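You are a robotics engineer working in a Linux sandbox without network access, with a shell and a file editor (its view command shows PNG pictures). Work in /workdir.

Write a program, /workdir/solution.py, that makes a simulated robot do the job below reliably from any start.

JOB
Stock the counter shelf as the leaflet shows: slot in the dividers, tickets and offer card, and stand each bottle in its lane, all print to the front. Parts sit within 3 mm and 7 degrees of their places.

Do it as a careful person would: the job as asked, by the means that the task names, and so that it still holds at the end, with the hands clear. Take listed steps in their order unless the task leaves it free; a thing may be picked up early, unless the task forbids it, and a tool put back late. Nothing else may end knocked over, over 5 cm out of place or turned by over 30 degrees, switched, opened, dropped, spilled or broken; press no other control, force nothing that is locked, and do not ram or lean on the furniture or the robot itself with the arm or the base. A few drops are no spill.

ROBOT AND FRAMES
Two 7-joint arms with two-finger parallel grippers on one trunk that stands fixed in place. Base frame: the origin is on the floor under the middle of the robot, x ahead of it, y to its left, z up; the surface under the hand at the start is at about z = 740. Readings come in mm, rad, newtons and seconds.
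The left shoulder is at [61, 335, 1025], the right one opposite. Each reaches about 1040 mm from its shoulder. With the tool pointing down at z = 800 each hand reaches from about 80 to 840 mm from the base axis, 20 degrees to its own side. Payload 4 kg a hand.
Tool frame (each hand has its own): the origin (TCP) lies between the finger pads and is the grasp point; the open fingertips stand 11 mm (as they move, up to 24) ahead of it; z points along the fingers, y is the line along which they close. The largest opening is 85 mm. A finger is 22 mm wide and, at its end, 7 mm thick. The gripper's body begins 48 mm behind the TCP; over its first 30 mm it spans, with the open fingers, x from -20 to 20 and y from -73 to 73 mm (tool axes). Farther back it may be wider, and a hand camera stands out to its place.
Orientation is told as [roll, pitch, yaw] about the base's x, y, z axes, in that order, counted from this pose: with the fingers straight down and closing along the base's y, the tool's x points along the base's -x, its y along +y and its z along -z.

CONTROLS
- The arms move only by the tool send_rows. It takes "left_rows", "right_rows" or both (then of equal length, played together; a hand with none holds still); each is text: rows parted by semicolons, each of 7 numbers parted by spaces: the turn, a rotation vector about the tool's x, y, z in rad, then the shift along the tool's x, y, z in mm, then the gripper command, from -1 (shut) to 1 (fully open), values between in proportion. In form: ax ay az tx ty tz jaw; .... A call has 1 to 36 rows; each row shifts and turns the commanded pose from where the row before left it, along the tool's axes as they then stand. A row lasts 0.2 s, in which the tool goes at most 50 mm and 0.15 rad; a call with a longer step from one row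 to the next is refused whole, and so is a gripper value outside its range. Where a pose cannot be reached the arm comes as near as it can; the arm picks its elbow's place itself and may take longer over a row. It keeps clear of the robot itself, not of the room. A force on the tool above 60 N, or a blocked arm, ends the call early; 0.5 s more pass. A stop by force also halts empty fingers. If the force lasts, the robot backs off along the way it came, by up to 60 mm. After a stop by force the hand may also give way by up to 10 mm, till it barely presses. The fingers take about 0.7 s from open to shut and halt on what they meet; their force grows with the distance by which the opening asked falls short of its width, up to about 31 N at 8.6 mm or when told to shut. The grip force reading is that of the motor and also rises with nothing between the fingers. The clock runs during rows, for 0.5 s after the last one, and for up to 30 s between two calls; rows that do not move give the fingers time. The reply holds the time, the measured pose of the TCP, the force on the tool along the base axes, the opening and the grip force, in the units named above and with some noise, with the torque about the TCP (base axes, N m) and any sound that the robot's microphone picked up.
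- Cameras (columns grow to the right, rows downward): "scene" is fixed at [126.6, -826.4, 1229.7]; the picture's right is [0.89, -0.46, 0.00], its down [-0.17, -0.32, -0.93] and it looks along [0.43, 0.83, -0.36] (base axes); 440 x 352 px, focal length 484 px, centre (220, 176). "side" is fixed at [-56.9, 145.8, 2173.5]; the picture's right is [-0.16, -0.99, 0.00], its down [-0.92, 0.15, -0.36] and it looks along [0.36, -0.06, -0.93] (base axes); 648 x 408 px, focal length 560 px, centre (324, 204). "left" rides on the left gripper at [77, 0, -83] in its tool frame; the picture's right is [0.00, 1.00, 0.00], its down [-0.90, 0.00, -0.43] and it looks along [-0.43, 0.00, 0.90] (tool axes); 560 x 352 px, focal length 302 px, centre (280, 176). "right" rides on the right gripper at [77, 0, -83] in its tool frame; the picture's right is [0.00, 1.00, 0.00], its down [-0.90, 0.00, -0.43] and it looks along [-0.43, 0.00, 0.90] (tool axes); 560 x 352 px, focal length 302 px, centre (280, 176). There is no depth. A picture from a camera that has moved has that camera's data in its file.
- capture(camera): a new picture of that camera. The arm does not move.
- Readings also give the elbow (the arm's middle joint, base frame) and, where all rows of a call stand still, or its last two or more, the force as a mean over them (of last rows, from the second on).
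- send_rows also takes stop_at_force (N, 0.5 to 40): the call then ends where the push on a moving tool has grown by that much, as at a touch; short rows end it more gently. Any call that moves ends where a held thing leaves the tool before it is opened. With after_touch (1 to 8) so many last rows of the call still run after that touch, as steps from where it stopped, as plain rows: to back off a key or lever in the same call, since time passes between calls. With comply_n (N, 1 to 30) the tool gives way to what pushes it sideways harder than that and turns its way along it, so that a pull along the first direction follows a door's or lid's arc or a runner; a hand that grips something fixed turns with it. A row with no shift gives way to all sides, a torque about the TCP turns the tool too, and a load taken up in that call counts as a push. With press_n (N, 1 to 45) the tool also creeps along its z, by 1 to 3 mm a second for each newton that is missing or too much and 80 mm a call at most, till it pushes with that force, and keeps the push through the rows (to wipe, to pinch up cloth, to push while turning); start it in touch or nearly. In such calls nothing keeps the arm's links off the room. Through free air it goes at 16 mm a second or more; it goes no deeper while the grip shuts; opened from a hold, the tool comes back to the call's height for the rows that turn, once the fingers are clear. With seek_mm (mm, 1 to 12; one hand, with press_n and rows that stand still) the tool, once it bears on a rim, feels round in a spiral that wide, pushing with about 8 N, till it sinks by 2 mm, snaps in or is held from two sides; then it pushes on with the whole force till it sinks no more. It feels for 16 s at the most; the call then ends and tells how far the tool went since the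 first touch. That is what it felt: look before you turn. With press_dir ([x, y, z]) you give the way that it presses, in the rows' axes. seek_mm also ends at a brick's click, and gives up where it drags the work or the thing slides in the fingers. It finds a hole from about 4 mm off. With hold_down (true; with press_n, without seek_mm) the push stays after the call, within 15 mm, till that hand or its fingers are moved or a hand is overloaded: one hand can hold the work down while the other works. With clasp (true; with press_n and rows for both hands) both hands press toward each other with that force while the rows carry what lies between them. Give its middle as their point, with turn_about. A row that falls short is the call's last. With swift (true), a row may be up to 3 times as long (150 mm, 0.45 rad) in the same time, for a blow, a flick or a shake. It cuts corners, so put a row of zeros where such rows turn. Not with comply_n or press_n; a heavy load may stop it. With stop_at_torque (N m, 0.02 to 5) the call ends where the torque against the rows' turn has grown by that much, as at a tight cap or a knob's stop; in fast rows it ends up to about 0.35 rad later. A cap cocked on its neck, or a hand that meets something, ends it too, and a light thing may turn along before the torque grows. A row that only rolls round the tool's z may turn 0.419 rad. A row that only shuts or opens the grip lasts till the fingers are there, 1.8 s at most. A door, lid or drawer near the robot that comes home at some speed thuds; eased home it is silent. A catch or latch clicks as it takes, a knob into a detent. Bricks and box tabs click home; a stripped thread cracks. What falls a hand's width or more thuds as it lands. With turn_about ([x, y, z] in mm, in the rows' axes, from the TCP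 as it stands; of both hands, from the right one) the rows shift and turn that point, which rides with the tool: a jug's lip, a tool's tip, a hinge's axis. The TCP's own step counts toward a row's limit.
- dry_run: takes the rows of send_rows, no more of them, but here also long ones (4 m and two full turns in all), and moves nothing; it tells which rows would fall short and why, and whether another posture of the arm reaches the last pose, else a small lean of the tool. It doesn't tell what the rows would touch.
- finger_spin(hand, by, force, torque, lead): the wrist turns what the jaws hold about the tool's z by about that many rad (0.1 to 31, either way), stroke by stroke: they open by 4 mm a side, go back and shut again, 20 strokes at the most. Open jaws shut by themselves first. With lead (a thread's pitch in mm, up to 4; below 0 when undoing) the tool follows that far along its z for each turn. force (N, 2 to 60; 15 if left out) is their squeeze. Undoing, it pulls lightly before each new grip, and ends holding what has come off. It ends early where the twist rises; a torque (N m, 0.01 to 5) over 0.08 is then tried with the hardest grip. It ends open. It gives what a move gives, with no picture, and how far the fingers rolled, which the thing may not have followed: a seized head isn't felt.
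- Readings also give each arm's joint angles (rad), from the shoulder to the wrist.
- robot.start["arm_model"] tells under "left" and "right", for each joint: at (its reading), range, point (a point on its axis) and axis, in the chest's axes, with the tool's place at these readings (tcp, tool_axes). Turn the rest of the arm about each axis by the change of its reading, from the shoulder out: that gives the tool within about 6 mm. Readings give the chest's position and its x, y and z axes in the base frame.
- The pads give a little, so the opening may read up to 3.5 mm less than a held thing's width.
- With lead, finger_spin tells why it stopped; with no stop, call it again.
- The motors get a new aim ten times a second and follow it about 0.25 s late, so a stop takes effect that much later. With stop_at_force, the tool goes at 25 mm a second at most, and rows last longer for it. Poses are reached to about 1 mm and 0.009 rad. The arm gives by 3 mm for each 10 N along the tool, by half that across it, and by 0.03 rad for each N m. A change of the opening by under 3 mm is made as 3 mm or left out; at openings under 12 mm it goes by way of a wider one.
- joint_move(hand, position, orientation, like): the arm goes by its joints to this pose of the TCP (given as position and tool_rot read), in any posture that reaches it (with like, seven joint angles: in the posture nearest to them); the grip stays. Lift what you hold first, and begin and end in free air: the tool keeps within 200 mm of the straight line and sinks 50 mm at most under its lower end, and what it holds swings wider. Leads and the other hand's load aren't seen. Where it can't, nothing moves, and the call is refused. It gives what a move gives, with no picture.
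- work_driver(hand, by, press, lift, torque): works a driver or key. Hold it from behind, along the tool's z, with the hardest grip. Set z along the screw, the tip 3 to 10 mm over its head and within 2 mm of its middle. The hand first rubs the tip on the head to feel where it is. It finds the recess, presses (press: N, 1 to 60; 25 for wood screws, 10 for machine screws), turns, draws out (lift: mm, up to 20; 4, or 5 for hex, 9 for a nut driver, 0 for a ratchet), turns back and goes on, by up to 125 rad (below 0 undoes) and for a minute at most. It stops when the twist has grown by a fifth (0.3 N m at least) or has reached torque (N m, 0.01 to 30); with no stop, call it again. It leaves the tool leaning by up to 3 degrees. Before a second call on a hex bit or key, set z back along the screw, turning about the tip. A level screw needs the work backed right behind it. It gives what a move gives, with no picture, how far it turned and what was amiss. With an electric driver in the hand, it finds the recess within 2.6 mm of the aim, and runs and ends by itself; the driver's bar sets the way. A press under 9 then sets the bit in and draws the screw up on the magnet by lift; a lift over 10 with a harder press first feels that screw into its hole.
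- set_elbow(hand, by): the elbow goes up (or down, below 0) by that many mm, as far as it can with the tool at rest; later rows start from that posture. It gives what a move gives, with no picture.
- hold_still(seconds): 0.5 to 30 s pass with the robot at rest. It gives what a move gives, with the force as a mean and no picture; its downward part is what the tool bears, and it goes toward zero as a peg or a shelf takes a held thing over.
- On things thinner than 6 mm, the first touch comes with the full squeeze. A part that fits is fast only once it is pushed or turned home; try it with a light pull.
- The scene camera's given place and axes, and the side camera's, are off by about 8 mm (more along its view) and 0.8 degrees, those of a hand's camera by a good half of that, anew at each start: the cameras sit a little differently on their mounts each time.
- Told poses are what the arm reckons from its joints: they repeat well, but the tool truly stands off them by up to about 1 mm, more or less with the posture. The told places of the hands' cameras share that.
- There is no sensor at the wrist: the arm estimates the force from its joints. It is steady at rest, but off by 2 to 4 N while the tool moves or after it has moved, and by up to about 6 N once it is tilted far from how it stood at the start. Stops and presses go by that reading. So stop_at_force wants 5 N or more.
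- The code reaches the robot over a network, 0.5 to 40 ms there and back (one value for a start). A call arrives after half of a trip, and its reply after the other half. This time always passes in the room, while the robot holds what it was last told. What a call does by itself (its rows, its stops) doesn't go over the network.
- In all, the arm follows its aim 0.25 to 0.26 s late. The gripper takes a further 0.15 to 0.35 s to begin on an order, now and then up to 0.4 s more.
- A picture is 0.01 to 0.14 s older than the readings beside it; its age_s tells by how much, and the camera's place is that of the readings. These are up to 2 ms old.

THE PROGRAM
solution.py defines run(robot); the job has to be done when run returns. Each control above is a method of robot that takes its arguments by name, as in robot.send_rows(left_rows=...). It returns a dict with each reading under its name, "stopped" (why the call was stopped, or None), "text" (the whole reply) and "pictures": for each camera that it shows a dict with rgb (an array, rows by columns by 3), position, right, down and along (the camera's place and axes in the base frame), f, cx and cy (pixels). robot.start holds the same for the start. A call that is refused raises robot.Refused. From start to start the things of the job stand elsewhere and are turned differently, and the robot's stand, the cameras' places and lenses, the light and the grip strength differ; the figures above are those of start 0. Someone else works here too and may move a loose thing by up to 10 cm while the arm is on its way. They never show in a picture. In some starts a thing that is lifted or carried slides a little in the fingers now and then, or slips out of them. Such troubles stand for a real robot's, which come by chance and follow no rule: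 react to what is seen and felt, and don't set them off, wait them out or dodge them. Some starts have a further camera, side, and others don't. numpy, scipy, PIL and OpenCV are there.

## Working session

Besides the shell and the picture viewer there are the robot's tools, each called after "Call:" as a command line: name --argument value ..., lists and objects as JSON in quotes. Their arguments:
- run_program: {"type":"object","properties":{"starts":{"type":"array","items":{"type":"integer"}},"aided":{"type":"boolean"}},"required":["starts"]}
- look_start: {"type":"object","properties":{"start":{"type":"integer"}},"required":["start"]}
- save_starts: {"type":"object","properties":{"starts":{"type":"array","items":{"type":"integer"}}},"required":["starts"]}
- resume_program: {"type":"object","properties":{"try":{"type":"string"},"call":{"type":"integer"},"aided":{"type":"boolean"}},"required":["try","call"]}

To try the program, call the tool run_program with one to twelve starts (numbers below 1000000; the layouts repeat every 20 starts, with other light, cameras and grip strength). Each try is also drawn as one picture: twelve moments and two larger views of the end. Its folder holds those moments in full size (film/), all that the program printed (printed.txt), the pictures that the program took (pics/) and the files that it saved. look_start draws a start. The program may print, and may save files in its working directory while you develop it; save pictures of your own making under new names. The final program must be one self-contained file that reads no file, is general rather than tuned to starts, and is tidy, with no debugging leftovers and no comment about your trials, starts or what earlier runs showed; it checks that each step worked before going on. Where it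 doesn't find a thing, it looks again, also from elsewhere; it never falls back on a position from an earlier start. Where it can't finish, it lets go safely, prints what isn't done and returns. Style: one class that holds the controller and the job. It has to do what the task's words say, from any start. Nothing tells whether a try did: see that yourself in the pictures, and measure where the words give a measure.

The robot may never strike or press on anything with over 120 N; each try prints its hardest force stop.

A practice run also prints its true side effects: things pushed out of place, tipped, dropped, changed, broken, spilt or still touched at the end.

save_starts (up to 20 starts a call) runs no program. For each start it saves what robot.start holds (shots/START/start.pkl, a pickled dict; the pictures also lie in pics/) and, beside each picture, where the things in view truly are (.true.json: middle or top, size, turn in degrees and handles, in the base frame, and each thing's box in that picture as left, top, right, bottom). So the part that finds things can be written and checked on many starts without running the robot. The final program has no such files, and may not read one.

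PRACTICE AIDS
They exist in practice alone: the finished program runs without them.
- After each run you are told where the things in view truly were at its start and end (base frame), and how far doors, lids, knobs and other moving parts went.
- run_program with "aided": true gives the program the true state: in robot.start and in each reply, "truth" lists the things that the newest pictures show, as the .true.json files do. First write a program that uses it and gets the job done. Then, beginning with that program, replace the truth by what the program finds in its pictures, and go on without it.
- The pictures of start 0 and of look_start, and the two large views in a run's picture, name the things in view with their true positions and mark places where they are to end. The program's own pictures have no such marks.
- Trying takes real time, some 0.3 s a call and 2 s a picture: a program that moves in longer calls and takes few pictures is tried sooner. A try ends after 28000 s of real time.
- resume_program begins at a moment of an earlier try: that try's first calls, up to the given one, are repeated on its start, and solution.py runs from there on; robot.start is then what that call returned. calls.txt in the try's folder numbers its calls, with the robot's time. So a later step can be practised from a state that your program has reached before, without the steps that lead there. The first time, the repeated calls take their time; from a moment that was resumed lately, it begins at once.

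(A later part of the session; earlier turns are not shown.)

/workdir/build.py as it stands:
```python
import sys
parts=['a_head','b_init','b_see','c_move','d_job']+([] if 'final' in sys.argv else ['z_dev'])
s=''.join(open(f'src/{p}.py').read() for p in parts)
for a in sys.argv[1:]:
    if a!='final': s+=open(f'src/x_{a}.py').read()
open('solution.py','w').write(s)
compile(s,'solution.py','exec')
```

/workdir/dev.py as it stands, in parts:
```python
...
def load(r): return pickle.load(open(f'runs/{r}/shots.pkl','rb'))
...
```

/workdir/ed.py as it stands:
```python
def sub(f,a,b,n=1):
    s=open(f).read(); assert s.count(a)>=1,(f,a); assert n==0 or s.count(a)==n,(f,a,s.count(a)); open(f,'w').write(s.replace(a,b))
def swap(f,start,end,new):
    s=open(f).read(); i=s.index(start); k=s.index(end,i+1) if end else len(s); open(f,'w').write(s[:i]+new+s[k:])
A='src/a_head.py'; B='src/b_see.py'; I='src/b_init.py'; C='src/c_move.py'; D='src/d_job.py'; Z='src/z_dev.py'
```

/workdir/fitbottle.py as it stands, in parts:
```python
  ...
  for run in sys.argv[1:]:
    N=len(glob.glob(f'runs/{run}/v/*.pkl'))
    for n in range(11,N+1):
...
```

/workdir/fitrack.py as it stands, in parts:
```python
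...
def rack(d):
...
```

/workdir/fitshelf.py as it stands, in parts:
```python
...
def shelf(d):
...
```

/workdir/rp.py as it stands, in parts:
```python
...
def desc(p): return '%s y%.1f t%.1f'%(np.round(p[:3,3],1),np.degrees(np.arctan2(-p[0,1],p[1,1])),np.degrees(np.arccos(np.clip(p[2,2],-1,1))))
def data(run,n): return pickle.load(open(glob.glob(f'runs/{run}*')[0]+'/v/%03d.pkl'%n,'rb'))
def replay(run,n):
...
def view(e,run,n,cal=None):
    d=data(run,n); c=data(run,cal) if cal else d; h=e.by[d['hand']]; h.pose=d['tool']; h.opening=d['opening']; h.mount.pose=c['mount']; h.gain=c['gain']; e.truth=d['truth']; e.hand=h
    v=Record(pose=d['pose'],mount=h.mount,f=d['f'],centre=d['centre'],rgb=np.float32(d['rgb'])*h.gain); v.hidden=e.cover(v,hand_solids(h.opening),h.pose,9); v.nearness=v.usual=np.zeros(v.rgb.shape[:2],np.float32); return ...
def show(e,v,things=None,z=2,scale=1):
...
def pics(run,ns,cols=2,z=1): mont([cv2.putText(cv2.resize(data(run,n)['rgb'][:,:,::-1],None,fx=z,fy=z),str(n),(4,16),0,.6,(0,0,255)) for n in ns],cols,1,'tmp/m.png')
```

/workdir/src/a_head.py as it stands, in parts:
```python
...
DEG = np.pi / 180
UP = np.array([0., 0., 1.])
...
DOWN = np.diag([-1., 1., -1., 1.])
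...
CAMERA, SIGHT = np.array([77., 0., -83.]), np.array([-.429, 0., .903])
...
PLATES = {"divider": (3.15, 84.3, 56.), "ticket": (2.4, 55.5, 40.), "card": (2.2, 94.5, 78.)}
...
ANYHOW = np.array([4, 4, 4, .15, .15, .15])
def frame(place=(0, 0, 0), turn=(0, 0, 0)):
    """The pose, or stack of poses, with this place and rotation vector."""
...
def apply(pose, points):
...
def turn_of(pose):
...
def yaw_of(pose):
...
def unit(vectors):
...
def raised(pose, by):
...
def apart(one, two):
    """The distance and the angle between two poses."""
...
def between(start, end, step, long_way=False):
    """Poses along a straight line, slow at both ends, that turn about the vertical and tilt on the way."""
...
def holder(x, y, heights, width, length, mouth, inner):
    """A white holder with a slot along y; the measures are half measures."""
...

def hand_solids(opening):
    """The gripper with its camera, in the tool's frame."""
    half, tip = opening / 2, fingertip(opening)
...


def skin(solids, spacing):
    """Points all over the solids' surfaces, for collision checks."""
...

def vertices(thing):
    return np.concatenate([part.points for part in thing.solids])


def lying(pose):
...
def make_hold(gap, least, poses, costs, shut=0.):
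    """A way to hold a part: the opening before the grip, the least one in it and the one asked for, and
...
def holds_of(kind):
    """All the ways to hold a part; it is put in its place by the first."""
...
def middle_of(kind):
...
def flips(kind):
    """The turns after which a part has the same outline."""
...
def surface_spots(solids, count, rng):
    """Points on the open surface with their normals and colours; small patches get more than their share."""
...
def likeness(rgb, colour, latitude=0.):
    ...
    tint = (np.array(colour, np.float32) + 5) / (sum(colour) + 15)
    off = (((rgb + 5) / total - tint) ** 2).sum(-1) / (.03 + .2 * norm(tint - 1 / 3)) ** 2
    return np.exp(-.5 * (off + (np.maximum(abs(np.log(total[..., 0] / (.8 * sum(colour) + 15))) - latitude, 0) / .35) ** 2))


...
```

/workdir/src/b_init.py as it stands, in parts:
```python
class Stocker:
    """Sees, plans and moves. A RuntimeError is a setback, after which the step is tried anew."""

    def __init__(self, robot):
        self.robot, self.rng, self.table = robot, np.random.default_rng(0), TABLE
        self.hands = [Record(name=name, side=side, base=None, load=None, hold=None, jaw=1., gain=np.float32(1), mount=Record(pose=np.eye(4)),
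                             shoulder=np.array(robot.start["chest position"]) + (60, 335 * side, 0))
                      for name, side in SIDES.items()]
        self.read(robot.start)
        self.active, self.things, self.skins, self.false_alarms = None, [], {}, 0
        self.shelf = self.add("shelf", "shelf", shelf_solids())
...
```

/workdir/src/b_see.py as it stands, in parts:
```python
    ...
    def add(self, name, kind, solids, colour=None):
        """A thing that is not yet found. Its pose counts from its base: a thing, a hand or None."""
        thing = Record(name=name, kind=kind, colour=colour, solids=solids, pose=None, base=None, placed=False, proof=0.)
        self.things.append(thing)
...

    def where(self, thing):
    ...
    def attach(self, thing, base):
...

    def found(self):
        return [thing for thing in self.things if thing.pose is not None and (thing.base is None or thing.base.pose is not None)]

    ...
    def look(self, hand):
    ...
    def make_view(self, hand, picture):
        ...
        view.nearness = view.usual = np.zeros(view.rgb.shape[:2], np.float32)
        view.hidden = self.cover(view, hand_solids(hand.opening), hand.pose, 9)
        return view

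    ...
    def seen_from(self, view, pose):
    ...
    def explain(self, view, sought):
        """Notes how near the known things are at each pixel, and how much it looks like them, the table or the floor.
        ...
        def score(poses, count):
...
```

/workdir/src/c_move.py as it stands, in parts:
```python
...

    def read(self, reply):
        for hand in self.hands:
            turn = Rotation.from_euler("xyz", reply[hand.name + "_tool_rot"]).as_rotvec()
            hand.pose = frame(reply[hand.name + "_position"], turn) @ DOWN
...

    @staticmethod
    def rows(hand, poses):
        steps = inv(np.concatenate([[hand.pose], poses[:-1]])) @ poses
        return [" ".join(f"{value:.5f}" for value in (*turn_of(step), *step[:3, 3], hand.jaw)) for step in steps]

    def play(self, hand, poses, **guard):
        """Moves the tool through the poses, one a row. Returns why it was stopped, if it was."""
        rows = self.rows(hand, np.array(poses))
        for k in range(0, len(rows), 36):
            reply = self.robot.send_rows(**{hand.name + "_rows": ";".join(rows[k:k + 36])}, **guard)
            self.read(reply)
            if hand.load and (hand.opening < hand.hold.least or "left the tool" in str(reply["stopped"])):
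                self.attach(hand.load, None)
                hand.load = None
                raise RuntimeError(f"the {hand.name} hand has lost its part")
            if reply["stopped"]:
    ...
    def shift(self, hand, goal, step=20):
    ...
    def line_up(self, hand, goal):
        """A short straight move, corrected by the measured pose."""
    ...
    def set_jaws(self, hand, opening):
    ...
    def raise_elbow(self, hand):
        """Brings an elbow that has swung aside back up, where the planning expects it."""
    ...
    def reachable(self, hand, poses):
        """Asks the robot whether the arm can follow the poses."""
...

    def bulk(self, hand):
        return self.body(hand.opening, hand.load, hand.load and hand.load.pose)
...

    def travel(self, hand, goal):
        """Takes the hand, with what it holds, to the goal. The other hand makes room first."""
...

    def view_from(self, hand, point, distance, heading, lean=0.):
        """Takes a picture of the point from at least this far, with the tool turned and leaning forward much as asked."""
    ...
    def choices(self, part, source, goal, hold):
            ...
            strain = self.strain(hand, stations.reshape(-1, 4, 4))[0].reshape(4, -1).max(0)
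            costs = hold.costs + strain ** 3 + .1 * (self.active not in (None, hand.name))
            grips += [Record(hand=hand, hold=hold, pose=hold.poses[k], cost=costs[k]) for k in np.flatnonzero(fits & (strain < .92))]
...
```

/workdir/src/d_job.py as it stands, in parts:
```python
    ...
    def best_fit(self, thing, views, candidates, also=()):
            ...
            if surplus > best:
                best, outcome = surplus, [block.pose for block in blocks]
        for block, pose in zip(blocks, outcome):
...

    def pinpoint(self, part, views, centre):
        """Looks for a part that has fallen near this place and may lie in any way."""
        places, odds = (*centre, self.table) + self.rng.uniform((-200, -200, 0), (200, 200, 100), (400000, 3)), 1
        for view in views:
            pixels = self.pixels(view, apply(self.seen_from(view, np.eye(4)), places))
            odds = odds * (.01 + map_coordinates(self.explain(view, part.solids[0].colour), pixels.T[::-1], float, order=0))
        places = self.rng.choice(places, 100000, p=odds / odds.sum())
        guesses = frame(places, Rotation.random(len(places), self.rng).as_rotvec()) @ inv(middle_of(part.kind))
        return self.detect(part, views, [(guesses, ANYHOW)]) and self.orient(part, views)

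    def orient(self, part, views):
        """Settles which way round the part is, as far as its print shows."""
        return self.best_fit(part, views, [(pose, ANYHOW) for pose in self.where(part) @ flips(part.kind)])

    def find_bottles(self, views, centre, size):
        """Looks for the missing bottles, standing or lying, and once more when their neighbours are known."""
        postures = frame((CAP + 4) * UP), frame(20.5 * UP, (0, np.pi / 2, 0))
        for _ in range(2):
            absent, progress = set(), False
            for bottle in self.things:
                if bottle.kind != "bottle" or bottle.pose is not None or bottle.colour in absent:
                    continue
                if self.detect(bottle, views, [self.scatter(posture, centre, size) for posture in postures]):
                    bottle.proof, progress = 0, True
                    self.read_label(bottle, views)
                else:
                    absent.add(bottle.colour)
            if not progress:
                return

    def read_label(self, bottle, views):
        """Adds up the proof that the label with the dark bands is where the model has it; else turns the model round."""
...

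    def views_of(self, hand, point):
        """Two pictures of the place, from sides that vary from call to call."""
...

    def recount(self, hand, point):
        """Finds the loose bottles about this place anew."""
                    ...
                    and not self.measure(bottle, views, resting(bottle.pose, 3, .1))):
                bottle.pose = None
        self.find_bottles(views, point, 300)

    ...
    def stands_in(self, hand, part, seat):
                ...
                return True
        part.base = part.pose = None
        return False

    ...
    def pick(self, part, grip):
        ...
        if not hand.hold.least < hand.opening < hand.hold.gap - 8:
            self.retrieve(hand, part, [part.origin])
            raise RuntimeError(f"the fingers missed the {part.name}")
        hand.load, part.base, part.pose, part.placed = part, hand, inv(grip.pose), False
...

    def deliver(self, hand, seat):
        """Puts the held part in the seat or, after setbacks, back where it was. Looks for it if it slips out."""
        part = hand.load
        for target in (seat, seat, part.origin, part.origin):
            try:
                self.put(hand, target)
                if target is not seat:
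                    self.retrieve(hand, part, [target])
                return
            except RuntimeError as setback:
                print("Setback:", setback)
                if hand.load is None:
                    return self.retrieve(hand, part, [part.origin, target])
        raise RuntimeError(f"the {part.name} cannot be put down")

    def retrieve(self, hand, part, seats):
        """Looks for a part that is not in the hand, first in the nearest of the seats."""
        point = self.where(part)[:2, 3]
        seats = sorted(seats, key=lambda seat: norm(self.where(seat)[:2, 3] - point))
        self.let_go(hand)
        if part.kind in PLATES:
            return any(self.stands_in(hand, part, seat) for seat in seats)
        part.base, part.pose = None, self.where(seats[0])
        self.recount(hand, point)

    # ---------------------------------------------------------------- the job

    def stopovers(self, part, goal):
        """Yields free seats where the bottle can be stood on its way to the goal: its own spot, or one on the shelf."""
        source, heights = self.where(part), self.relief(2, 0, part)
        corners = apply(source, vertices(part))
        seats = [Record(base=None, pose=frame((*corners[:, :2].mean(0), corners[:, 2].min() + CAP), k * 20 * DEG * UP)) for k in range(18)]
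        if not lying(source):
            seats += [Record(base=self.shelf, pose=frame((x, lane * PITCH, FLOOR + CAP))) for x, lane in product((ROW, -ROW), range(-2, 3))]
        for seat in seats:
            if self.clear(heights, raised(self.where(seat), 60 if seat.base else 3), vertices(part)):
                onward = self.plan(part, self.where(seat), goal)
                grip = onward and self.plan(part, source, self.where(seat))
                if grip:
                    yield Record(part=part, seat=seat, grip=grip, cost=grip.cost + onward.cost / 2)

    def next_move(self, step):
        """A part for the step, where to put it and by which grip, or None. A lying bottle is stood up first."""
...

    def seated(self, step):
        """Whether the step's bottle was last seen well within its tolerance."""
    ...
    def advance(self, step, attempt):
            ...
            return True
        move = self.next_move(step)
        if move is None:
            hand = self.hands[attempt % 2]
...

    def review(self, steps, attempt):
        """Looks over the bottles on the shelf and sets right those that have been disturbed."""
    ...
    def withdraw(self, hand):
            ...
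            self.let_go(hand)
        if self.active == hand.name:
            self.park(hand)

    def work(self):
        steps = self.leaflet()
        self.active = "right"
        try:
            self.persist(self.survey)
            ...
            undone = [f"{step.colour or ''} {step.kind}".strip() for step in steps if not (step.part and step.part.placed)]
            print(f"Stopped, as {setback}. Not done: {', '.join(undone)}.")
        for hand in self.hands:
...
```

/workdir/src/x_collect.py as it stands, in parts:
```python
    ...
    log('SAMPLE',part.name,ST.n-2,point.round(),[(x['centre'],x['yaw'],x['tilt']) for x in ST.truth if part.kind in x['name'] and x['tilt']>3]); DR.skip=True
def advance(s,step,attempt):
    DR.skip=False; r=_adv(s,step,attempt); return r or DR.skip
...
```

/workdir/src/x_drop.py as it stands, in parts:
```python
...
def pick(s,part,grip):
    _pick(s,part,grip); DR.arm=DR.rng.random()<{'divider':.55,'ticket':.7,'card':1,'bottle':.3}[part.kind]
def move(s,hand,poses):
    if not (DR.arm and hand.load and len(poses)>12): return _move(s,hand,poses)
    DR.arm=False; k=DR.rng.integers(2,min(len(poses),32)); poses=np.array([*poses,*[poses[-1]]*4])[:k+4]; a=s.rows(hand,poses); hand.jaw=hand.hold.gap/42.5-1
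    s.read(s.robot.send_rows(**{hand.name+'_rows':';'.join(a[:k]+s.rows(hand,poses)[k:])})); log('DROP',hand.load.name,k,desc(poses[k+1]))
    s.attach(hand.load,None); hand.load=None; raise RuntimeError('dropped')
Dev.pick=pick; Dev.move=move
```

```bash
cd /workdir && export OMP_NUM_THREADS=1 OPENBLAS_NUM_THREADS=1 && python - <<'E'
from ed import *
sub(A,"(.03 + .2 * norm(tint - 1 / 3))","(.03 + (.2 + latitude / 3) * norm(tint - 1 / 3))")
sub(A,"def hand_solids(opening):","@cache\ndef hand_solids(opening):")
sub(A,'''def vertices(thing):''','''@cache
def hand_skin(opening):
    solids = hand_solids(opening)
    return np.concatenate([skin(solids[:2], 22), skin(solids[2:], 9)])


def outside(solids, points, margin):
    """Whether all points are this far from the solids."""
    return all(((points @ part.planes[:, :3].T + part.planes[:, 3]).max(-1) > margin).all() for part in solids)


def vertices(thing):''')
sub(A,"load=None, hold=None, jaw=1., gain=np.float32(1), mount=Record(pose=np.eye(4)),\n                             shoulder","load=None, hold=None, jaw=1., parked=False, gain=np.float32(1),\n                             mount=Record(pose=np.eye(4)), shoulder") if 0 else None
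sub(I,"load=None, hold=None, jaw=1., gain=np.float32(1), mount=Record(pose=np.eye(4)),\n                             shoulder","load=None, hold=None, jaw=1., parked=False, gain=np.float32(1),\n                             mount=Record(pose=np.eye(4)), shoulder")
sub(I,"self.active, self.things, self.skins, self.false_alarms = None, [], {}, 0","self.things, self.lost_at, self.false_alarms = [], np.array([500., 0.]), 0")
sub(B,"pose=None, base=None, placed=False, proof=0.)","pose=None, base=None, origin=None, placed=False, proof=0.)")
sub(B,"hand_solids(hand.opening)","hand_solids(round(hand.opening))")
sub(B,'''    def found(self):''','''    def lose(self, part):
        self.lost_at = self.where(part)[:2, 3]
        part.base = part.pose = None

    def found(self):''')
sub(C,'''                self.attach(hand.load, None)
''','''                self.lose(hand.load)
''')
sub(C,'''    def read(self, reply):''','''    def other(self, hand):
        return self.hands[hand is self.hands[0]]

    def read(self, reply):''')
swap(C,'    @staticmethod\n    def clear(heights','    def bulk(','''    @staticmethod
    def above(heights, points):
        column, row = np.moveaxis(np.clip(points[..., :2] / 2 + (.5, 500.5), 0, (599, 999)).astype(int), -1, 0)
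        return points[..., 2] > heights[row, column]

    def clear(self, heights, poses, points):
        return self.above(heights, apply(poses, points)).all()

    @staticmethod
    def body(opening, load=None, held=None):
        """Points on the hand, and on the load that it holds at the pose held, in the tool's frame."""
        points = hand_skin(round(opening))
        return points if load is None else np.concatenate([points, apply(held, vertices(load))])

''')
swap(C,'    def travel(self, hand, goal):','    def view_from(','''    def passes(self, hand, poses):
        """Whether the hand keeps well away from the other one, if that holds a part out."""
        other = self.other(hand)
        if other.load is None:
            return True
        points = apply(inv(other.pose) @ poses, self.bulk(hand)[::4])
        return outside(hand_solids(round(other.opening)), points, 25) and outside(other.load.solids, apply(inv(other.load.pose), points), 25)

    def travel(self, hand, goal, parking=False):
        """Takes the hand, with what it holds, to the goal. The other hand, if it is empty, makes room first."""
        if not (parking or self.other(hand).load):
            self.park(self.other(hand))
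        hand.parked = False
        distance, angle = apart(hand.pose, goal)
        if distance < 10 and angle < .2:
            return self.shift(hand, goal)
        for poses in islice(self.routes(hand, hand.pose, goal, self.bulk(hand)), 8):
            if self.passes(hand, poses) and self.reachable(hand, poses):
                self.move(hand, poses)
                return self.raise_elbow(hand)
        raise RuntimeError(f"the {hand.name} hand finds no way")

    def park(self, hand):
        if not hand.parked:
            self.travel(hand, frame((330, 520 * hand.side, self.table + 320), 100 * DEG * hand.side * UP) @ DOWN, parking=True)
            hand.parked = True

    def meet(self, holder, poses, opening):
        """Holds the part out where the other hand can get to the first of these poses in its frame that is free.

        Brings that hand there, but for the last 140 mm along its fingers, and returns the pose.
        """
        part, guest = holder.load, self.other(holder)
        back = frame(-np.outer((0, 20, 45, 80, 140), UP))
        for pose in poses:
            ways = np.concatenate([part.pose @ pose @ back, inv(back) @ part.pose @ pose])
            if ways[0, 2, 2] < .3 and all(outside(hand_solids(round(width)), apply(ways, self.body(own)), 3)
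                                          for width, own in product((holder.opening, holder.hold.gap), (opening, 0))):
                break
        else:
            raise RuntimeError(f"the {holder.name} hand covers the {part.name}")
        points = np.concatenate([apply(inv(part.pose), self.bulk(holder)), apply(pose @ back[::4], self.body(opening)).reshape(-1, 3)])
        places = frame(self.rng.uniform((400, -60, 0), (560, 60, 0), (6000, 3)), Rotation.random(6000, self.rng).as_rotvec())
        places = raised(self.aloft(places, points[ConvexHull(points).vertices]), 15)
        tools = places @ inv(part.pose)
        costs = sum(3 * self.strain(hand, own)[0] ** 3 + own[:, :3, 2] @ (-.2, hand.side, .5)
                    for hand, own in ((holder, tools), (holder, tools @ back[-1]), (guest, places @ pose), (guest, places @ pose @ back[-1])))
        self.travel(holder, tools[np.argmin(costs - 6 * (part.kind == "bottle") * places[:, 2, 2])])
        self.set_jaws(guest, opening)
        self.travel(guest, self.where(part) @ pose @ back[-1])
        return pose

''')
sub(C,".1 * (self.active not in (None, hand.name))",".1 * hand.parked")
# job
swap(D,'    def pinpoint(self','    def find_bottles','''    def pinpoint(self, part, views, centre):
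        """Looks for a part that has fallen near this place and may lie in any way."""
        places, odds = (*centre, self.table) + self.rng.uniform((-200, -200, 0), (200, 200, 100), (400000, 3)), 1
        for view in views:
            pixels = self.pixels(view, apply(self.seen_from(view, np.eye(4)), places))
            odds = odds * (.01 + map_coordinates(self.explain(view, part.solids[0].colour), pixels.T[::-1], float, order=0))
        places = self.rng.choice(places, 100000, p=odds / odds.sum())
        guesses = frame(places, Rotation.random(len(places), self.rng).as_rotvec()) @ inv(middle_of(part.kind))
        return self.detect(part, views, [(guesses, ANYHOW)]) and self.orient(part, views, self.where(part))

    def orient(self, part, views, guess, also=()):
        """Measures the part near the guessed pose, and settles which way round it is as far as its print shows."""
        return self.best_fit(part, views, [(pose, ANYHOW) for pose in guess @ flips(part.kind)], also)

    def locate(self, part):
        """Finds a stray part, ever farther from where it was lost, and then once more from close by."""
        for scope in range(10):
            centre, views = np.clip(self.lost_at + self.rng.uniform(-scope, scope, 2) * (25, 60), (330, -430), (700, 430)), []
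            for _ in range(2):
                hand, part.pose = self.hands[int(centre[1] < 0)], None
                self.set_jaws(hand, 85)
                views += self.views_of(hand, centre, 330, (-10, 65, 140))
                if not self.pinpoint(part, views, centre):
                    break
                centre = self.lost_at = (part.pose @ middle_of(part.kind))[:2, 3]
            else:
                return
        raise RuntimeError(f"the {part.name} is nowhere to be seen")

''')
sub(D,"best, outcome = surplus, [block.pose for block in blocks]","best, outcome = 1.08 * surplus, [block.pose for block in blocks]")
swap(D,'    def views_of(self','    def recount','''    def views_of(self, hand, point, distance=400, turns=(0, 100)):
        """Pictures of the place, from sides that vary from call to call."""
        heading = self.rng.uniform(10, 70)
        return [self.view_from(hand, (*point, self.table), distance, (heading + turn) * DEG * hand.side) for turn in turns]

''')
sub(D,'''                bottle.pose = None
        self.find_bottles(views, point, 300)''','''                bottle.pose, self.lost_at = None, point
        self.find_bottles(views, point, 300)''')
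sub(D,'''        part.base = part.pose = None
        return False''','''        self.lose(part)
        return False''')
sub(D,'''            self.retrieve(hand, part, [part.origin])
''','''            self.lose(part)
            self.retrieve(hand, part, [part.origin])
''')
swap(D,'    def deliver(self','    # ---------------------------------------------------------------- the job','''    def deliver(self, hand, seat):
        """Puts the held part in the seat, and looks for it if it slips out on the way."""
        part = hand.load
        try:
            self.put(hand, seat)
        except RuntimeError as setback:
            if part.pose is not None:
                raise
            print("Setback:", setback)
            self.retrieve(hand, part, [part.origin or seat, seat])

    def retrieve(self, hand, part, seats):
        """Looks whether a lost flat part stands in one of the seats, or a lost bottle is on the table."""
        point = self.lost_at
        self.let_go(hand)
        if part.kind == "bottle":
            return self.recount(hand, point)
        for seat in seats:
            if norm(self.where(seat)[:2, 3] - point) < 60 and self.stands_in(hand, part, seat):
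                break
        self.lost_at = point

    # ---------------------------------------------------------------- regaining stray parts

    def touch(self, part, grip):
        """Lines the tool up behind the grip on a stray part, and feels its way there."""
        hand = grip.hand
        hand.hold = grip.hold
        self.set_jaws(hand, hand.hold.gap)
        self.travel(hand, part.pose @ grip.pose @ frame(-45 * UP))
        self.measure(part, [self.look(hand)], np.array([.4, .4, .4, .001, .001, .001]), (2, 1))
        self.line_up(hand, part.pose @ grip.pose @ frame(-32 * UP))
        self.play(hand, part.pose @ grip.pose @ frame(np.outer(np.r_[-29:-5:4, -5:2.5:.7], UP)), stop_at_force=6)

    def back_off(self, hand, distance):
        self.shift(hand, hand.pose @ frame(-distance * UP), 12)

    def take_up(self, part, grip):
        hand = grip.hand
        self.touch(part, grip)
        self.set_jaws(hand, hand.hold.shut)
        if hand.hold.least < hand.opening < hand.hold.gap - 3:
            self.attach(part, hand)
            hand.load = part
        else:
            self.set_jaws(hand, hand.hold.gap)
        self.back_off(hand, 45)

    def drag(self, part):
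        """Presses the shut fingers on a part that leaves no room for a grip, and slides it toward the open."""
        spots = surface_spots(part.solids, 400, self.rng)
        points, middle = apply(part.pose, spots[:, :3]), (part.pose @ middle_of(part.kind))[:3, 3]
        turns = frame(turn=np.outer(np.arange(12) * 30 * DEG + yaw_of(self.shelf.pose), UP)) @ DOWN
        tools = (frame(points[spots[:, 3:6] @ part.pose[2, :3] > .3])[:, None] @ turns).reshape(-1, 4, 4)
        grip = self.access(part, [make_hold(0, 0, inv(part.pose) @ tools, norm(tools[:, :3, 3] - middle, axis=1) / 20)])
        if grip is None:
            raise RuntimeError(f"no finger gets at the {part.name}")
        heights, tool = self.relief(0, 0, part) - 3, part.pose @ grip.pose
        halo = points + 13 * turns[:, None, :3, 0]

        def crowding(shift):
            way = frame(np.outer((.3, .6, 1), shift))
            near_edge = apply(inv(self.rack.pose), (middle + shift)[None])[0, 0] < -75
            return (near_edge + (not self.clear(heights, way @ tool, self.body(0))) + norm(shift) / 4000
                    - 3 * self.above(heights, apply(way, points)).mean() - self.above(heights, halo + shift).mean())

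        shifts = unit(self.rng.normal(size=(60, 3)) * (1, 1, 0)) * self.rng.uniform(8, 40, (60, 1))
        self.touch(part, grip)
        pressed = raised(grip.hand.pose, -1.5)
        self.play(grip.hand, [pressed])
        self.play(grip.hand, between(pressed, frame(min(shifts, key=crowding)) @ pressed, 4), stop_at_force=12)
        self.back_off(grip.hand, 45)

    def examine(self, holder):
        """Measures, with both cameras, how the part sits in the fingers. Returns whether it is sure which way round."""
        part, guest = holder.load, self.other(holder)
        turns = frame(turn=Rotation.random(3000, self.rng).as_rotvec())
        sights = turns[:, :3, :3] @ SIGHT
        costs = 3 * abs(abs(sights[:, 0]) - .92) - .4 * sights[:, 0] + .3 * sights @ part.pose[2, :3]
        self.meet(holder, middle_of(part.kind) @ turns[costs.argsort()] @ frame(140 * UP - CAMERA - 250 * SIGHT), 85)
        views, held = [self.look(guest), self.look(holder)], part.pose
        if not any(self.orient(part, views, holder.pose @ frame(turn=(0, swing * DEG, 0)) @ held, [(views[0], ANYHOW * (.4, .4, .4, .02, .02, .02))])
                   for swing in (0, 20, -20, 40, -40, 60, -60, 80, -80)):
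            raise RuntimeError(f"the {part.name} is not seen in the {holder.name} hand")
        if part.kind == "bottle":
            part.proof = 0
            self.read_label(part, views)
            return part.proof > .04
        if holder.opening < 6:  # held by its faces, it lies flat between the pads
            normal = part.pose[:3, 0]
            part.pose = frame(turn=np.cross(normal, (0, np.sign(normal[1]), 0))) @ part.pose
            part.pose[1, 3] = 0
        if part.kind == "divider":
            part.pose = min(part.pose @ flips(part.kind), key=lambda pose: pose[2, 2])
        return part.kind == "divider" or inv(self.seen_from(views[0], self.where(part)))[0, 3] < 0

    def fitting(self, hand, part, goal, poses, costs):
        """Yields those of the tool poses, the easiest first, with which the hand can put the part in place and see it."""
        keep = (poses[:, 2, 2] < -.5) & (poses[:, 2, 0] > -.35)
        hold = Record(gap=holds_of(part.kind)[0].gap, poses=poses[keep], costs=costs[keep] + poses[keep, 2, 0] ** 2)
        return (grip.pose for grip in self.choices(part, goal, goal, hold) if grip.hand is hand)

    def hand_over(self, giver, goal):
        """The other hand takes the part: so that it can put it in place, or else so that its top stays free."""
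        part, taker = giver.load, self.other(giver)
        first, *others = holds_of(part.kind)
        hold = others[0] if part.kind == "bottle" and giver.hold is first else first
        passing = hold.poses[np.argsort(hold.costs + 2 * abs(hold.poses[:, 2, 2]))]
        pose = self.meet(giver, chain(self.fitting(taker, part, goal, hold.poses, hold.costs), passing), hold.gap + 5)
        try:
            if self.play(taker, between(taker.pose, self.where(part) @ pose, 7), stop_at_force=8):
                raise RuntimeError(f"the {taker.name} hand met something at the {part.name}")
            self.line_up(taker, self.where(part) @ pose)
            self.set_jaws(taker, 0)
            if not hold.least < taker.opening < hold.gap - 8:
                self.set_jaws(taker, hold.gap + 5)
                raise RuntimeError(f"the {taker.name} hand missed the {part.name}")
            giver.load, taker.load, taker.hold, part.base, part.pose = None, part, hold, taker, inv(pose)
            self.set_jaws(giver, giver.hold.gap)
        finally:
            self.back_off(giver if taker.load else taker, 120)

    def regain(self, part, step, attempt):
        """One move toward holding a stray part as it is put in place. Returns whether it is so held."""
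        if all(hand.load is not part for hand in self.hands):
            part.base = None
            self.locate(part)
            grip = self.access(part, holds_of(part.kind))
            if grip is None or attempt % 4 == 3:
                self.drag(part)
                return False
            self.take_up(part, grip)
        for _ in range(4):
            hand, goal = part.base, self.where(step)
            if hand is None:
                raise RuntimeError(f"the fingers missed the {part.name}")
            sure = self.examine(hand)
            if hand.hold.gap != holds_of(part.kind)[0].gap or not list(self.fitting(hand, part, goal, inv(part.pose)[None], np.zeros(1))):
                self.hand_over(hand, goal)
            elif sure:
                return True
        return False

''')
swap(D,'    def next_move(self','    def seated','''    def next_move(self, step, parts):
        """One of the parts, where to put it and by which grip, or None. A lying bottle is stood up first."""
        goal = self.where(step)
        for part in sorted(parts, key=lambda part: (lying(self.where(part)), apart(self.where(part), goal)[0])):
            grip = not lying(self.where(part)) and self.plan(part, self.where(part), goal)
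            if grip:
                return Record(part=part, seat=step, grip=grip)
            moves = list(self.stopovers(part, goal)) if part.kind == "bottle" else []
            if moves:
                return min(moves, key=lambda move: move.cost)
        return None

    def stray(self, part):
        return part.pose is None or any(hand.load is part for hand in self.hands) or part.kind in PLATES and part.base is None

''')
swap(D,'        move = self.next_move(step)\n','    def review(','''        parts = [part for part in self.things if (part.kind, part.colour) == (step.kind, step.colour) and not part.placed]
        strays = sorted(filter(self.stray, parts), key=lambda part: part.base is None)
        move = None if strays else self.next_move(step, parts)
        if move is None:
            part, seat = (strays or parts)[0], step
            self.persist(self.regain, part, step)
        else:
            part, seat, hand = move.part, move.seat, move.grip.hand
            if part.kind == "bottle" and part.proof < .04 and attempt < 4:
                self.follow_part(part, hand, self.face(hand, part, attempt * np.pi))
                return False
            self.pick(part, move.grip)
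        step.part, step.hand = part, part.base
        self.deliver(step.hand, seat)
        self.false_alarms = 0
        part.placed = self.inspect(step)
        return part.placed

    @staticmethod
    def persist(action, *arguments):
        """Repeats the action, which is told the number of its attempt, till it reports success."""
        for attempt in range(10):
            try:
                if action(*arguments, attempt):
                    return
            except RuntimeError as setback:
                print("Setback:", setback)
        raise TimeoutError("there were too many setbacks")

''')
sub(D,'raise RuntimeError(f"the {part.name} is nowhere to be seen")','raise TimeoutError(f"the {part.name} is nowhere to be seen")')
sub(D,'''        if self.active == hand.name:
            self.park(hand)''','''        self.park(hand)''')
sub(D,'''        self.active = "right"
''','')
sub(D,'''        except RuntimeError as setback:
            undone''','''        except TimeoutError as reason:
            undone''')
sub(D,'as {setback}. Not','as {reason}. Not')
sub(D,'''        for hand in self.hands:
            with suppress''','''        for hand in sorted(self.hands, key=lambda hand: hand.load is not None):
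            with suppress''')
sub(I,'"""Sees, plans and moves. A RuntimeError is a setback, after which the step is tried anew."""','"""Sees, plans and moves. A RuntimeError is a setback, after which the step is tried anew; a TimeoutError ends the job."""')
swap(Z,'    def advance(s,step,attempt):','    def read_label','''    def locate(s,p):
        super().locate(p); log('LOCATE',p.name,p.colour,desc(p.pose),'slope %.0f'%np.degrees(np.arccos(abs(p.pose[2,0]))),terr(s,p),'#%d'%ST.n)
    def touch(s,p,g):
        super().touch(p,g); log('TOUCH',g.hand.name,'gap',g.hold.gap,'tilt %.0f'%np.degrees(np.arccos(-g.hand.pose[2,2])),'at',(inv(p.pose@g.pose)@g.hand.pose)[:3,3],'F',ST.reply[g.hand.name+'_ft_force'],terr(s,p))
    def take_up(s,p,g):
        super().take_up(p,g); log('TAKEN',g.hand.opening,g.hand.load is p)
    def examine(s,h):
        p=h.load; b=p.pose; r=super().examine(h); d=inv(b@middle_of(p.kind))@p.pose@middle_of(p.kind); log('EXAMINE',h.name,h.opening,r,d[:3,3],np.degrees(turn_of(d)),terr(s,p),'#%d'%ST.n); return r
    def hand_over(s,h,goal):
        p=h.load; super().hand_over(h,goal); log('HANDED',p.base.name,p.base.opening,desc(inv(p.pose)@DOWN))
''')
sub('rp.py',"hand_solids(h.opening)","hand_solids(round(h.opening))")
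sub('src/x_drop.py',"s.attach(hand.load,None); hand.load=None","s.lose(hand.load); hand.load=None")
sub('src/x_drop.py',"DR.arm=DR.rng.random()<","DR.arm=not hasattr(part,'dropped') and DR.rng.random()<")
sub('src/x_drop.py',"DR.arm=False; k=","DR.arm=False; hand.load.dropped=1; k=")
E
python build.py drop plates && cat tmp/t25.txt
```

```text
009_start20 79s 1 1 1 1 L L 1 1 S L L ['g', 'r', 'r', 'b', 'y']
009_start21 70s 1 0 1 S MISSING red MISSING red 1 1 1 MISSING red MISSING red ['g', 'r', 'r', 'b', 'y']
009_start22 73s 1 2 1 1 L L 1 MISSING green S L L ['g', 'r', 'r', 'b', 'y']
009_start23 80s 1 2 1 1 L L 1 2 S L L ['g', 'r', 'r', 'b', 'y']
009_start24 72s 0 1 1 S MISSING red MISSING red 1 1 1 MISSING red MISSING red ['g', 'r', 'r', 'b', 'y']
009_start25 77s 1 1 1 1 L L MISSING blue 1 S L L ['g', 'r', 'r', 'b', 'y']
```

```bash
cd /workdir && export OMP_NUM_THREADS=1 OPENBLAS_NUM_THREADS=1 && pkill -f t25.py; cat > t27.py <<'E'
"bottle finding only, with stored calibration"
from rp import *
import os
for run in sys.argv[1:]:
    last=max(int(os.path.basename(f)[:3]) for f in glob.glob(f'runs/{run}/v/*.pkl')); cal=min(last,11)
    e,_=replay(run,cal); views=[view(e,run,n) for n in range(1,11)]
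    C=pickle.load(open('tmp/cal.pkl','rb')) if os.path.exists('tmp/cal.pkl') else {}
    if run not in C:
        import sv; f=sv.Stocker.find_bottles; sv.Stocker.find_bottles=lambda *a:0; s=sv.survey(run,False); sv.Stocker.find_bottles=f
        C[run]=(s.shelf.pose,s.rack.pose,[(h.mount.pose,h.gain) for h in s.hands],[v.pose for v in s.views]); pickle.dump(C,open('tmp/cal.pkl','wb'))
    e.shelf.pose,e.rack.pose,H,P=C[run]; e.table=e.shelf.pose[2,3]
    for h,(m,g) in zip(e.hands,H): h.mount.pose=m
    for k,(v,p) in enumerate(zip(views,P)): v.pose=p; v.rgb=np.float32(data(run,k+1)['rgb'])*H[k//5][1]
    for t in e.things:
        if t.kind=='bottle': t.pose=t.base=None
    s=e.search; S=[]
    def search(t,*a):
        r=s(t,*a); S.append('%s%d'%(t.colour[0],r[1][0]*100)); return r
    e.search=search
    for hand,own in zip(e.hands,(views[:3],views[5:8])): e.find_bottles(own,(520,340*hand.side),(300,280))
    print(run,'missing',[t.colour for t in e.things if t.pose is None],*S[:16],flush=True)
E
python t27.py 009_start21 009_start24; python -c "
from rp import *
pics('009_start21',(1,2,3),3)"
```

```text
009_start21 missing ['red'] b17 b-7 g27 g15 y30 y0 r29 r24 r23 r57 r25 r19 b23 b7 g29 g11
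009_start24 missing ['blue', 'red', 'red'] b20 b0 g21 g16 y36 y0 r26 r63 r33 r33 r44 r19 b39 b0 g30 g23
```

View /workdir/tmp/m.png

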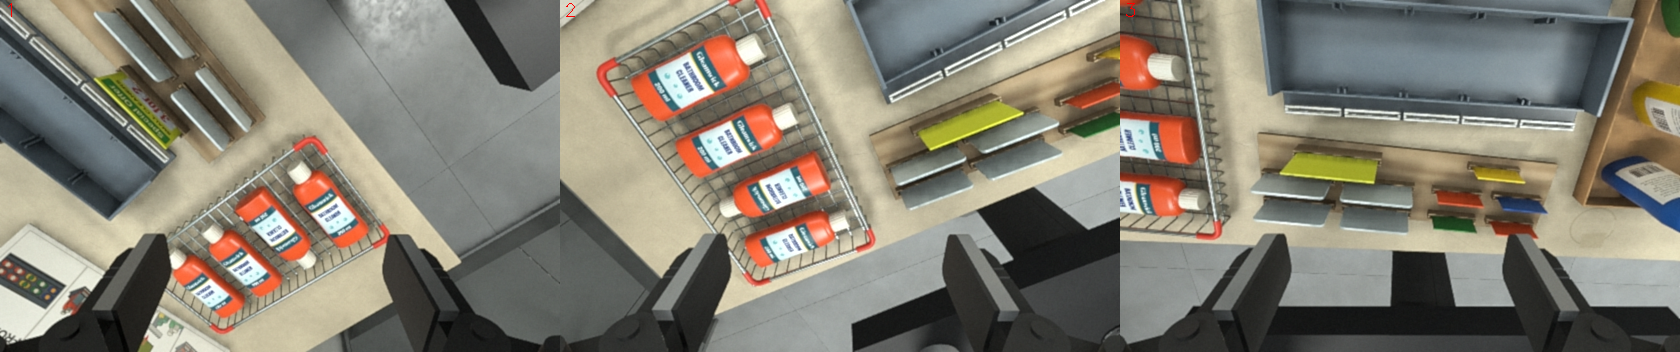

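```bash
cd /workdir && awk '/def score/,/def distinct/' src_old015/b_see.py; grep -n "score >" src_old015/d_job.py
```

```text
        def score(poses, count):
            members, total, seen = np.float32(group.ravel()[:count, None] == np.arange(len(colours))), 0, 0
            for view, layers in zip(views, maps):
                relative = np.float32(self.seen_from(view, poses))
                points = apply(relative, spots[:count, :3])
                facing = (spots[:count, 3:6] @ relative[:, :3, :3].transpose(0, 2, 1) * points).sum(2) < -.25 * points[..., 2]
                column, row = np.clip(self.pixels(view, points) + 1.5, 0, np.array(layers.shape[:0:-1]) - 1).astype(int).T
                values = layers[group.ravel()[:count], row.T, column.T]
                counts = facing & (values >= 0)
                total, seen = total + values * counts @ members, seen + counts @ members
            return (seen * np.log((.03 + total / (seen + 1e-6)) / .22)).sum(1) / count

        def distinct(poses, scores, count):
35:                for pose, score in zip(*self.search(thing, views, guesses, spread)) if score > 0]
```

```bash
cd /workdir && export OMP_NUM_THREADS=1 OPENBLAS_NUM_THREADS=1 && python - <<'E'
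from ed import *
swap(B,'        def score(poses, count):','        def distinct','''        def score(poses, count):
            """A resting thing has to show each of its colours; a tumbled one has to fill its outline in each view."""
            total, seen, filled = 0, 0, np.minimum(apply(poses, spots[:24, :3])[..., 2].min(1) + 4 - self.table, 0) / 10
            for view, layers in zip(views, maps):
                relative = np.float32(self.seen_from(view, poses))
                points = apply(relative, spots[:count, :3])
                depth = np.maximum(points[..., 2], 10)
                facing = -(spots[:count, 3:6] @ relative[:, :3, :3].transpose(0, 2, 1) * points).sum(2) / depth
                column, row = np.clip(self.pixels(view, points) + 1.5, 0, np.array(layers.shape[:0:-1]) - 1).astype(int).T
                areas = np.maximum(facing, 0) * (layers[-1, row.T, column.T] * (depth - 3) < 1)
                values, shown = layers[group.ravel()[:count], row.T, column.T], areas > .25
                gain = ((values - .25) * areas).mean(1)
                filled += gain / np.sqrt(abs(gain) + .02)
                total, seen = total + values * shown @ members[:count], seen + shown @ members[:count]
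            return filled if tumbled else (seen * np.log((.03 + total / (seen + 1e-6)) / .22)).sum(1) / count

''')
E
python build.py drop plates; timeout 200 python -u t21.py 020 | cut -c1-70; (python -u t27.py 009_start2{1,4,0,2,3,5,6,7,8,9} > tmp/t27.txt 2>&1 &)
```

```text
30 12 divider 1 None 3s ('err [-0.7  0.3  0.5] tilt 137/44', '179/196'
30 24 divider 0 None 3s ('err [-0.2 -0.   0.9] tilt 91/90', '253/257')
30 28 ticket 3 blue 3s ('err [-0.9  0.5  0.3] tilt 76/77', '258/285')
30 32 ticket 0 green 3s ('err [-0.3  0.   0.4] tilt 104/76', '157/232'
30 40 ticket 1 red 3s ('err [-0.5  1.  -1.5] tilt 1/0', '136/180')
30 47 ticket 2 red 3s ('err [-1.3  0.7 -0.2] tilt 112/113', '246/295')
30 51 card 0 None 4s ('err [-0.1 -0.  -1.1] tilt 29/28', '120/189')
33 24 divider 0 None 3s ('err [ 0.  -0.2 -0.3] tilt 72/108', '308/316'
33 34 ticket 0 green 3s ('err [ 1.   0.1 -1.1] tilt 113/67', '169/212'
33 38 ticket 4 yellow 3s ('err [ 1.2 -0.1 -0.4] tilt 97/98', '117/221'
33 42 ticket 1 red 4s ('err [ 1.   0.1 -2. ] tilt 1/0', '103/129')
33 46 ticket 2 red 4s ('err [-0.4  0.  -0.5] tilt 68/67', '245/266')
33 50 card 0 None 4s ('err [0.3 0.8 0.4] tilt 89/90', '511/807')
34 24 divider 0 None 4s ('err [ 0.5  0.6 -0.1] tilt 0/0', '278/295')
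34 28 ticket 3 blue 3s ('err [-0.3 -0.4 -0.3] tilt 90/90', '132/158')
34 32 ticket 0 green 3s False
34 36 ticket 4 yellow 3s ('err [ 0.1 -0.2 -0.5] tilt 99/102', '193/271
34 40 ticket 1 red 3s ('err [ 0.1  0.6 -2.9] tilt 1/0', '104/120')
34 44 ticket 2 red 3s ('err [ 0.2  0.6 -0.1] tilt 17/17', '111/143')
34 48 card 0 None 4s ('err [ 0.9  0.5 -0.7] tilt 0/0', '142/265')
```

Call:
run_program --starts '[31,32,35]' --aided true

```text
start 31: the program ran to its end; ended at 303 s after 274 calls; force stops 0; side effects: none; picture: runs/021_start31/film.png
truly, at the start (base frame, mm): counter shelf middle [503.0, 23.0, 827.0], turned -87.0 degrees; shelf divider middle [306.0, 137.0, 776.0], turned -87.0 degrees; shelf divider middle [344.0, 138.0, 776.0], turned -87.0 degrees; shelf divider middle [311.0, 35.0, 776.0], turned -87.0 degrees; shelf divider middle [349.0, 37.0, 776.0], turned -87.0 degrees; shelf ticket middle [358.0, -145.0, 768.0], turned -87.0 degrees; shelf ticket middle [316.0, -67.0, 768.0], turned -87.0 degrees; shelf ticket middle [394.0, -104.0, 768.0], turned -87.0 degrees; shelf ticket middle [320.0, -147.0, 768.0], turned -87.0 degrees; shelf ticket middle [354.0, -65.0, 768.0], turned -87.0 degrees; special offer card middle [385.0, 89.0, 787.0], turned -87.0 degrees; small toilet gel bottle middle [414.0, -263.0, 819.0], turned -65.0 degrees; small toilet gel bottle middle [507.0, -351.0, 819.0], turned 115.0 degrees; small floor cleaner bottle middle [413.0, -369.0, 819.0], turned 11.0 degrees; small floor cleaner bottle middle [584.0, -249.0, 819.0], turned -120.0 degrees; small dish liquid bottle middle [499.0, -256.0, 819.0], turned 45.0 degrees
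truly, at the end (base frame, mm): counter shelf middle [503.0, 23.0, 827.0], turned -87.0 degrees; shelf divider middle [306.0, 137.0, 776.0], turned -87.0 degrees; shelf divider middle [344.0, 138.0, 776.0], turned -87.0 degrees; shelf divider middle [311.0, 35.0, 776.0], turned -87.0 degrees; shelf divider middle [349.0, 37.0, 776.0], turned -87.0 degrees; shelf ticket middle [358.0, -145.0, 768.0], turned -87.0 degrees; shelf ticket middle [316.0, -67.0, 768.0], turned -87.0 degrees; shelf ticket middle [394.0, -104.0, 768.0], turned -87.0 degrees; shelf ticket middle [320.0, -147.0, 768.0], turned -87.0 degrees; shelf ticket middle [354.0, -65.0, 768.0], turned -87.0 degrees; special offer card middle [385.0, 89.0, 787.0], turned -87.0 degrees; small toilet gel bottle middle [414.0, -263.0, 819.0], turned -65.0 degrees; small toilet gel bottle middle [507.0, -351.0, 819.0], turned 115.0 degrees; small floor cleaner bottle middle [413.0, -369.0, 819.0], turned 11.0 degrees; small floor cleaner bottle middle [584.0, -249.0, 819.0], turned -120.0 degrees; small dish liquid bottle middle [499.0, -256.0, 819.0], turned 45.0 degrees
Setback: the left hand finds no way
Setback: the right hand finds no way
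Setback: the right hand finds no way
Setback: the right hand finds no way
Setback: the right hand finds no way
Setback: the right hand finds no way
Setback: the left hand finds no way
Setback: the right hand finds no way
Setback: the left hand finds no way
Setback: the right hand finds no way
Stopped, as there were too many setbacks. Not done: divider, divider, divider, divider, blue ticket, green ticket, yellow ticket, red ticket, red ticket, card.
 recent call last):
  File "solution.py", line 1541, in run
    try: s=Dev(Wrap(robot)); s.work(); final(s)
                                       ~~~~~^^^
  File "solution.py", line 1532, in final
    P=frame((*sh[0]['centre'][:2],740),yaw_of(s.shelf.pose)*UP); o=[]
                                       ~~~~~~^^^^^^^^^^^^^^
  File "solution.py", line 83, in yaw_of
    return np.arctan2(-pose[0, 1], pose[1, 1])
                       ~~~~^^^^^^
TypeError: 'NoneType' object is not subscriptable

start 32: the program ran to its end; ended at 305 s after 274 calls; force stops 0; side effects: none; picture: runs/021_start32/film.png
truly, at the start (base frame, mm): counter shelf middle [576.0, -70.0, 827.0], turned -88.0 degrees; shelf divider middle [385.0, 119.0, 776.0], turned -96.0 degrees; shelf divider middle [423.0, 115.0, 776.0], turned -96.0 degrees; shelf divider middle [374.0, 18.0, 776.0], turned -96.0 degrees; shelf divider middle [412.0, 14.0, 776.0], turned -96.0 degrees; shelf ticket middle [393.0, -167.0, 768.0], turned -96.0 degrees; shelf ticket middle [364.0, -84.0, 768.0], turned -96.0 degrees; shelf ticket middle [435.0, -132.0, 768.0], turned -96.0 degrees; shelf ticket middle [355.0, -163.0, 768.0], turned -96.0 degrees; shelf ticket middle [401.0, -88.0, 768.0], turned -96.0 degrees; special offer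 card middle [455.0, 60.0, 787.0], turned -96.0 degrees; small toilet gel bottle middle [424.0, -311.0, 819.0], turned -73.0 degrees; small toilet gel bottle middle [504.0, -411.0, 819.0], turned 107.0 degrees; small floor cleaner bottle middle [419.0, -407.0, 819.0], turned -18.0 degrees; small floor cleaner bottle middle [589.0, -329.0, 819.0], turned 56.0 degrees; small dish liquid bottle middle [509.0, -315.0, 819.0], turned 37.0 degrees
truly, at the end (base frame, mm): counter shelf middle [576.0, -70.0, 827.0], turned -88.0 degrees; shelf divider middle [385.0, 119.0, 776.0], turned -96.0 degrees; shelf divider middle [423.0, 115.0, 776.0], turned -96.0 degrees; shelf divider middle [374.0, 18.0, 776.0], turned -96.0 degrees; shelf divider middle [412.0, 14.0, 776.0], turned -96.0 degrees; shelf ticket middle [393.0, -167.0, 768.0], turned -96.0 degrees; shelf ticket middle [364.0, -84.0, 768.0], turned -96.0 degrees; shelf ticket middle [435.0, -132.0, 768.0], turned -96.0 degrees; shelf ticket middle [355.0, -163.0, 768.0], turned -96.0 degrees; shelf ticket middle [401.0, -88.0, 768.0], turned -96.0 degrees; special offer card middle [455.0, 60.0, 787.0], turned -96.0 degrees; small toilet gel bottle middle [424.0, -311.0, 819.0], turned -73.0 degrees; small toilet gel bottle middle [504.0, -411.0, 819.0], turned 107.0 degrees; small floor cleaner bottle middle [419.0, -407.0, 819.0], turned -18.0 degrees; small floor cleaner bottle middle [589.0, -329.0, 819.0], turned 56.0 degrees; small dish liquid bottle middle [509.0, -315.0, 819.0], turned 37.0 degrees
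Setback: the left hand finds no way
Setback: the right hand finds no way
Setback: the right hand finds no way
Setback: the right hand finds no way
Setback: the right hand finds no way
Setback: the right hand finds no way
Setback: the left hand finds no way
Setback: the right hand finds no way
Setback: the left hand finds no way
Setback: the right hand finds no way
Stopped, as there were too many setbacks. Not done: divider, divider, divider, divider, blue ticket, green ticket, yellow ticket, red ticket, red ticket, card.
 recent call last):
  File "solution.py", line 1541, in run
    try: s=Dev(Wrap(robot)); s.work(); final(s)
                                       ~~~~~^^^
  File "solution.py", line 1532, in final
    P=frame((*sh[0]['centre'][:2],740),yaw_of(s.shelf.pose)*UP); o=[]
                                       ~~~~~~^^^^^^^^^^^^^^
  File "solution.py", line 83, in yaw_of
    return np.arctan2(-pose[0, 1], pose[1, 1])
                       ~~~~^^^^^^
TypeError: 'NoneType' object is not subscriptable

start 35: the program ran to its end; ended at 849 s after 409 calls; force stops 0; side effects: none; picture: runs/021_start35/film.png
truly, at the start (base frame, mm): counter shelf middle [502.0, 32.0, 827.0], turned -96.0 degrees; shelf divider middle [302.0, 166.0, 776.0], turned -95.0 degrees; shelf divider middle [339.0, 163.0, 776.0], turned -95.0 degrees; shelf divider middle [293.0, 64.0, 776.0], turned -95.0 degrees; shelf divider middle [331.0, 61.0, 776.0], turned -95.0 degrees; shelf ticket middle [317.0, -120.0, 768.0], turned -95.0 degrees; shelf ticket middle [285.0, -37.0, 768.0], turned -95.0 degrees; shelf ticket middle [358.0, -83.0, 768.0], turned -95.0 degrees; shelf ticket middle [279.0, -117.0, 768.0], turned -95.0 degrees; shelf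 ticket middle [323.0, -40.0, 768.0], turned -95.0 degrees; special offer card middle [373.0, 109.0, 787.0], turned -95.0 degrees; small toilet gel bottle middle [331.0, -263.0, 819.0], turned 175.0 degrees; small toilet gel bottle middle [410.0, -360.0, 819.0], turned 102.0 degrees; small floor cleaner bottle middle [326.0, -349.0, 819.0], turned -23.0 degrees; small floor cleaner bottle middle [517.0, -287.0, 819.0], turned 73.0 degrees; small dish liquid bottle middle [431.0, -274.0, 819.0], turned -6.0 degrees
truly, at the end (base frame, mm): counter shelf middle [502.0, 32.0, 827.0], turned -96.0 degrees; shelf divider middle [302.0, 166.0, 776.0], turned -95.0 degrees; shelf divider middle [513.0, 133.0, 776.0], turned -6.0 degrees; shelf divider middle [293.0, 64.0, 776.0], turned -95.0 degrees; shelf divider middle [402.0, 59.0, 746.0], turned -96.0 degrees; shelf ticket middle [317.0, -121.0, 768.0], turned -95.0 degrees; shelf ticket middle [285.0, -38.0, 768.0], turned -95.0 degrees; shelf ticket middle [358.0, -84.0, 768.0], turned -95.0 degrees; shelf ticket middle [279.0, -117.0, 768.0], turned -95.0 degrees; shelf ticket middle [323.0, -41.0, 768.0], turned -95.0 degrees; special offer card middle [372.0, 109.0, 787.0], turned -95.0 degrees; small toilet gel bottle middle [331.0, -263.0, 819.0], turned 175.0 degrees; small toilet gel bottle middle [410.0, -360.0, 819.0], turned 102.0 degrees; small floor cleaner bottle middle [326.0, -349.0, 819.0], turned -23.0 degrees; small floor cleaner bottle middle [517.0, -287.0, 819.0], turned 73.0 degrees; small dish liquid bottle middle [431.0, -274.0, 819.0], turned -6.0 degrees
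Setback: dropped
Setback: the right hand fell short by 7 mm
Setback: the right hand fell short by 6 mm
Setback: the left hand fell short by 7 mm
Setback: the right hand fell short by 7 mm
Setback: the left hand fell short by 6 mm
Setback: the right hand fell short by 6 mm
Stopped, as there were too many setbacks. Not done: divider, divider, divider, blue ticket, green ticket, yellow ticket, red ticket, red ticket, card.
```

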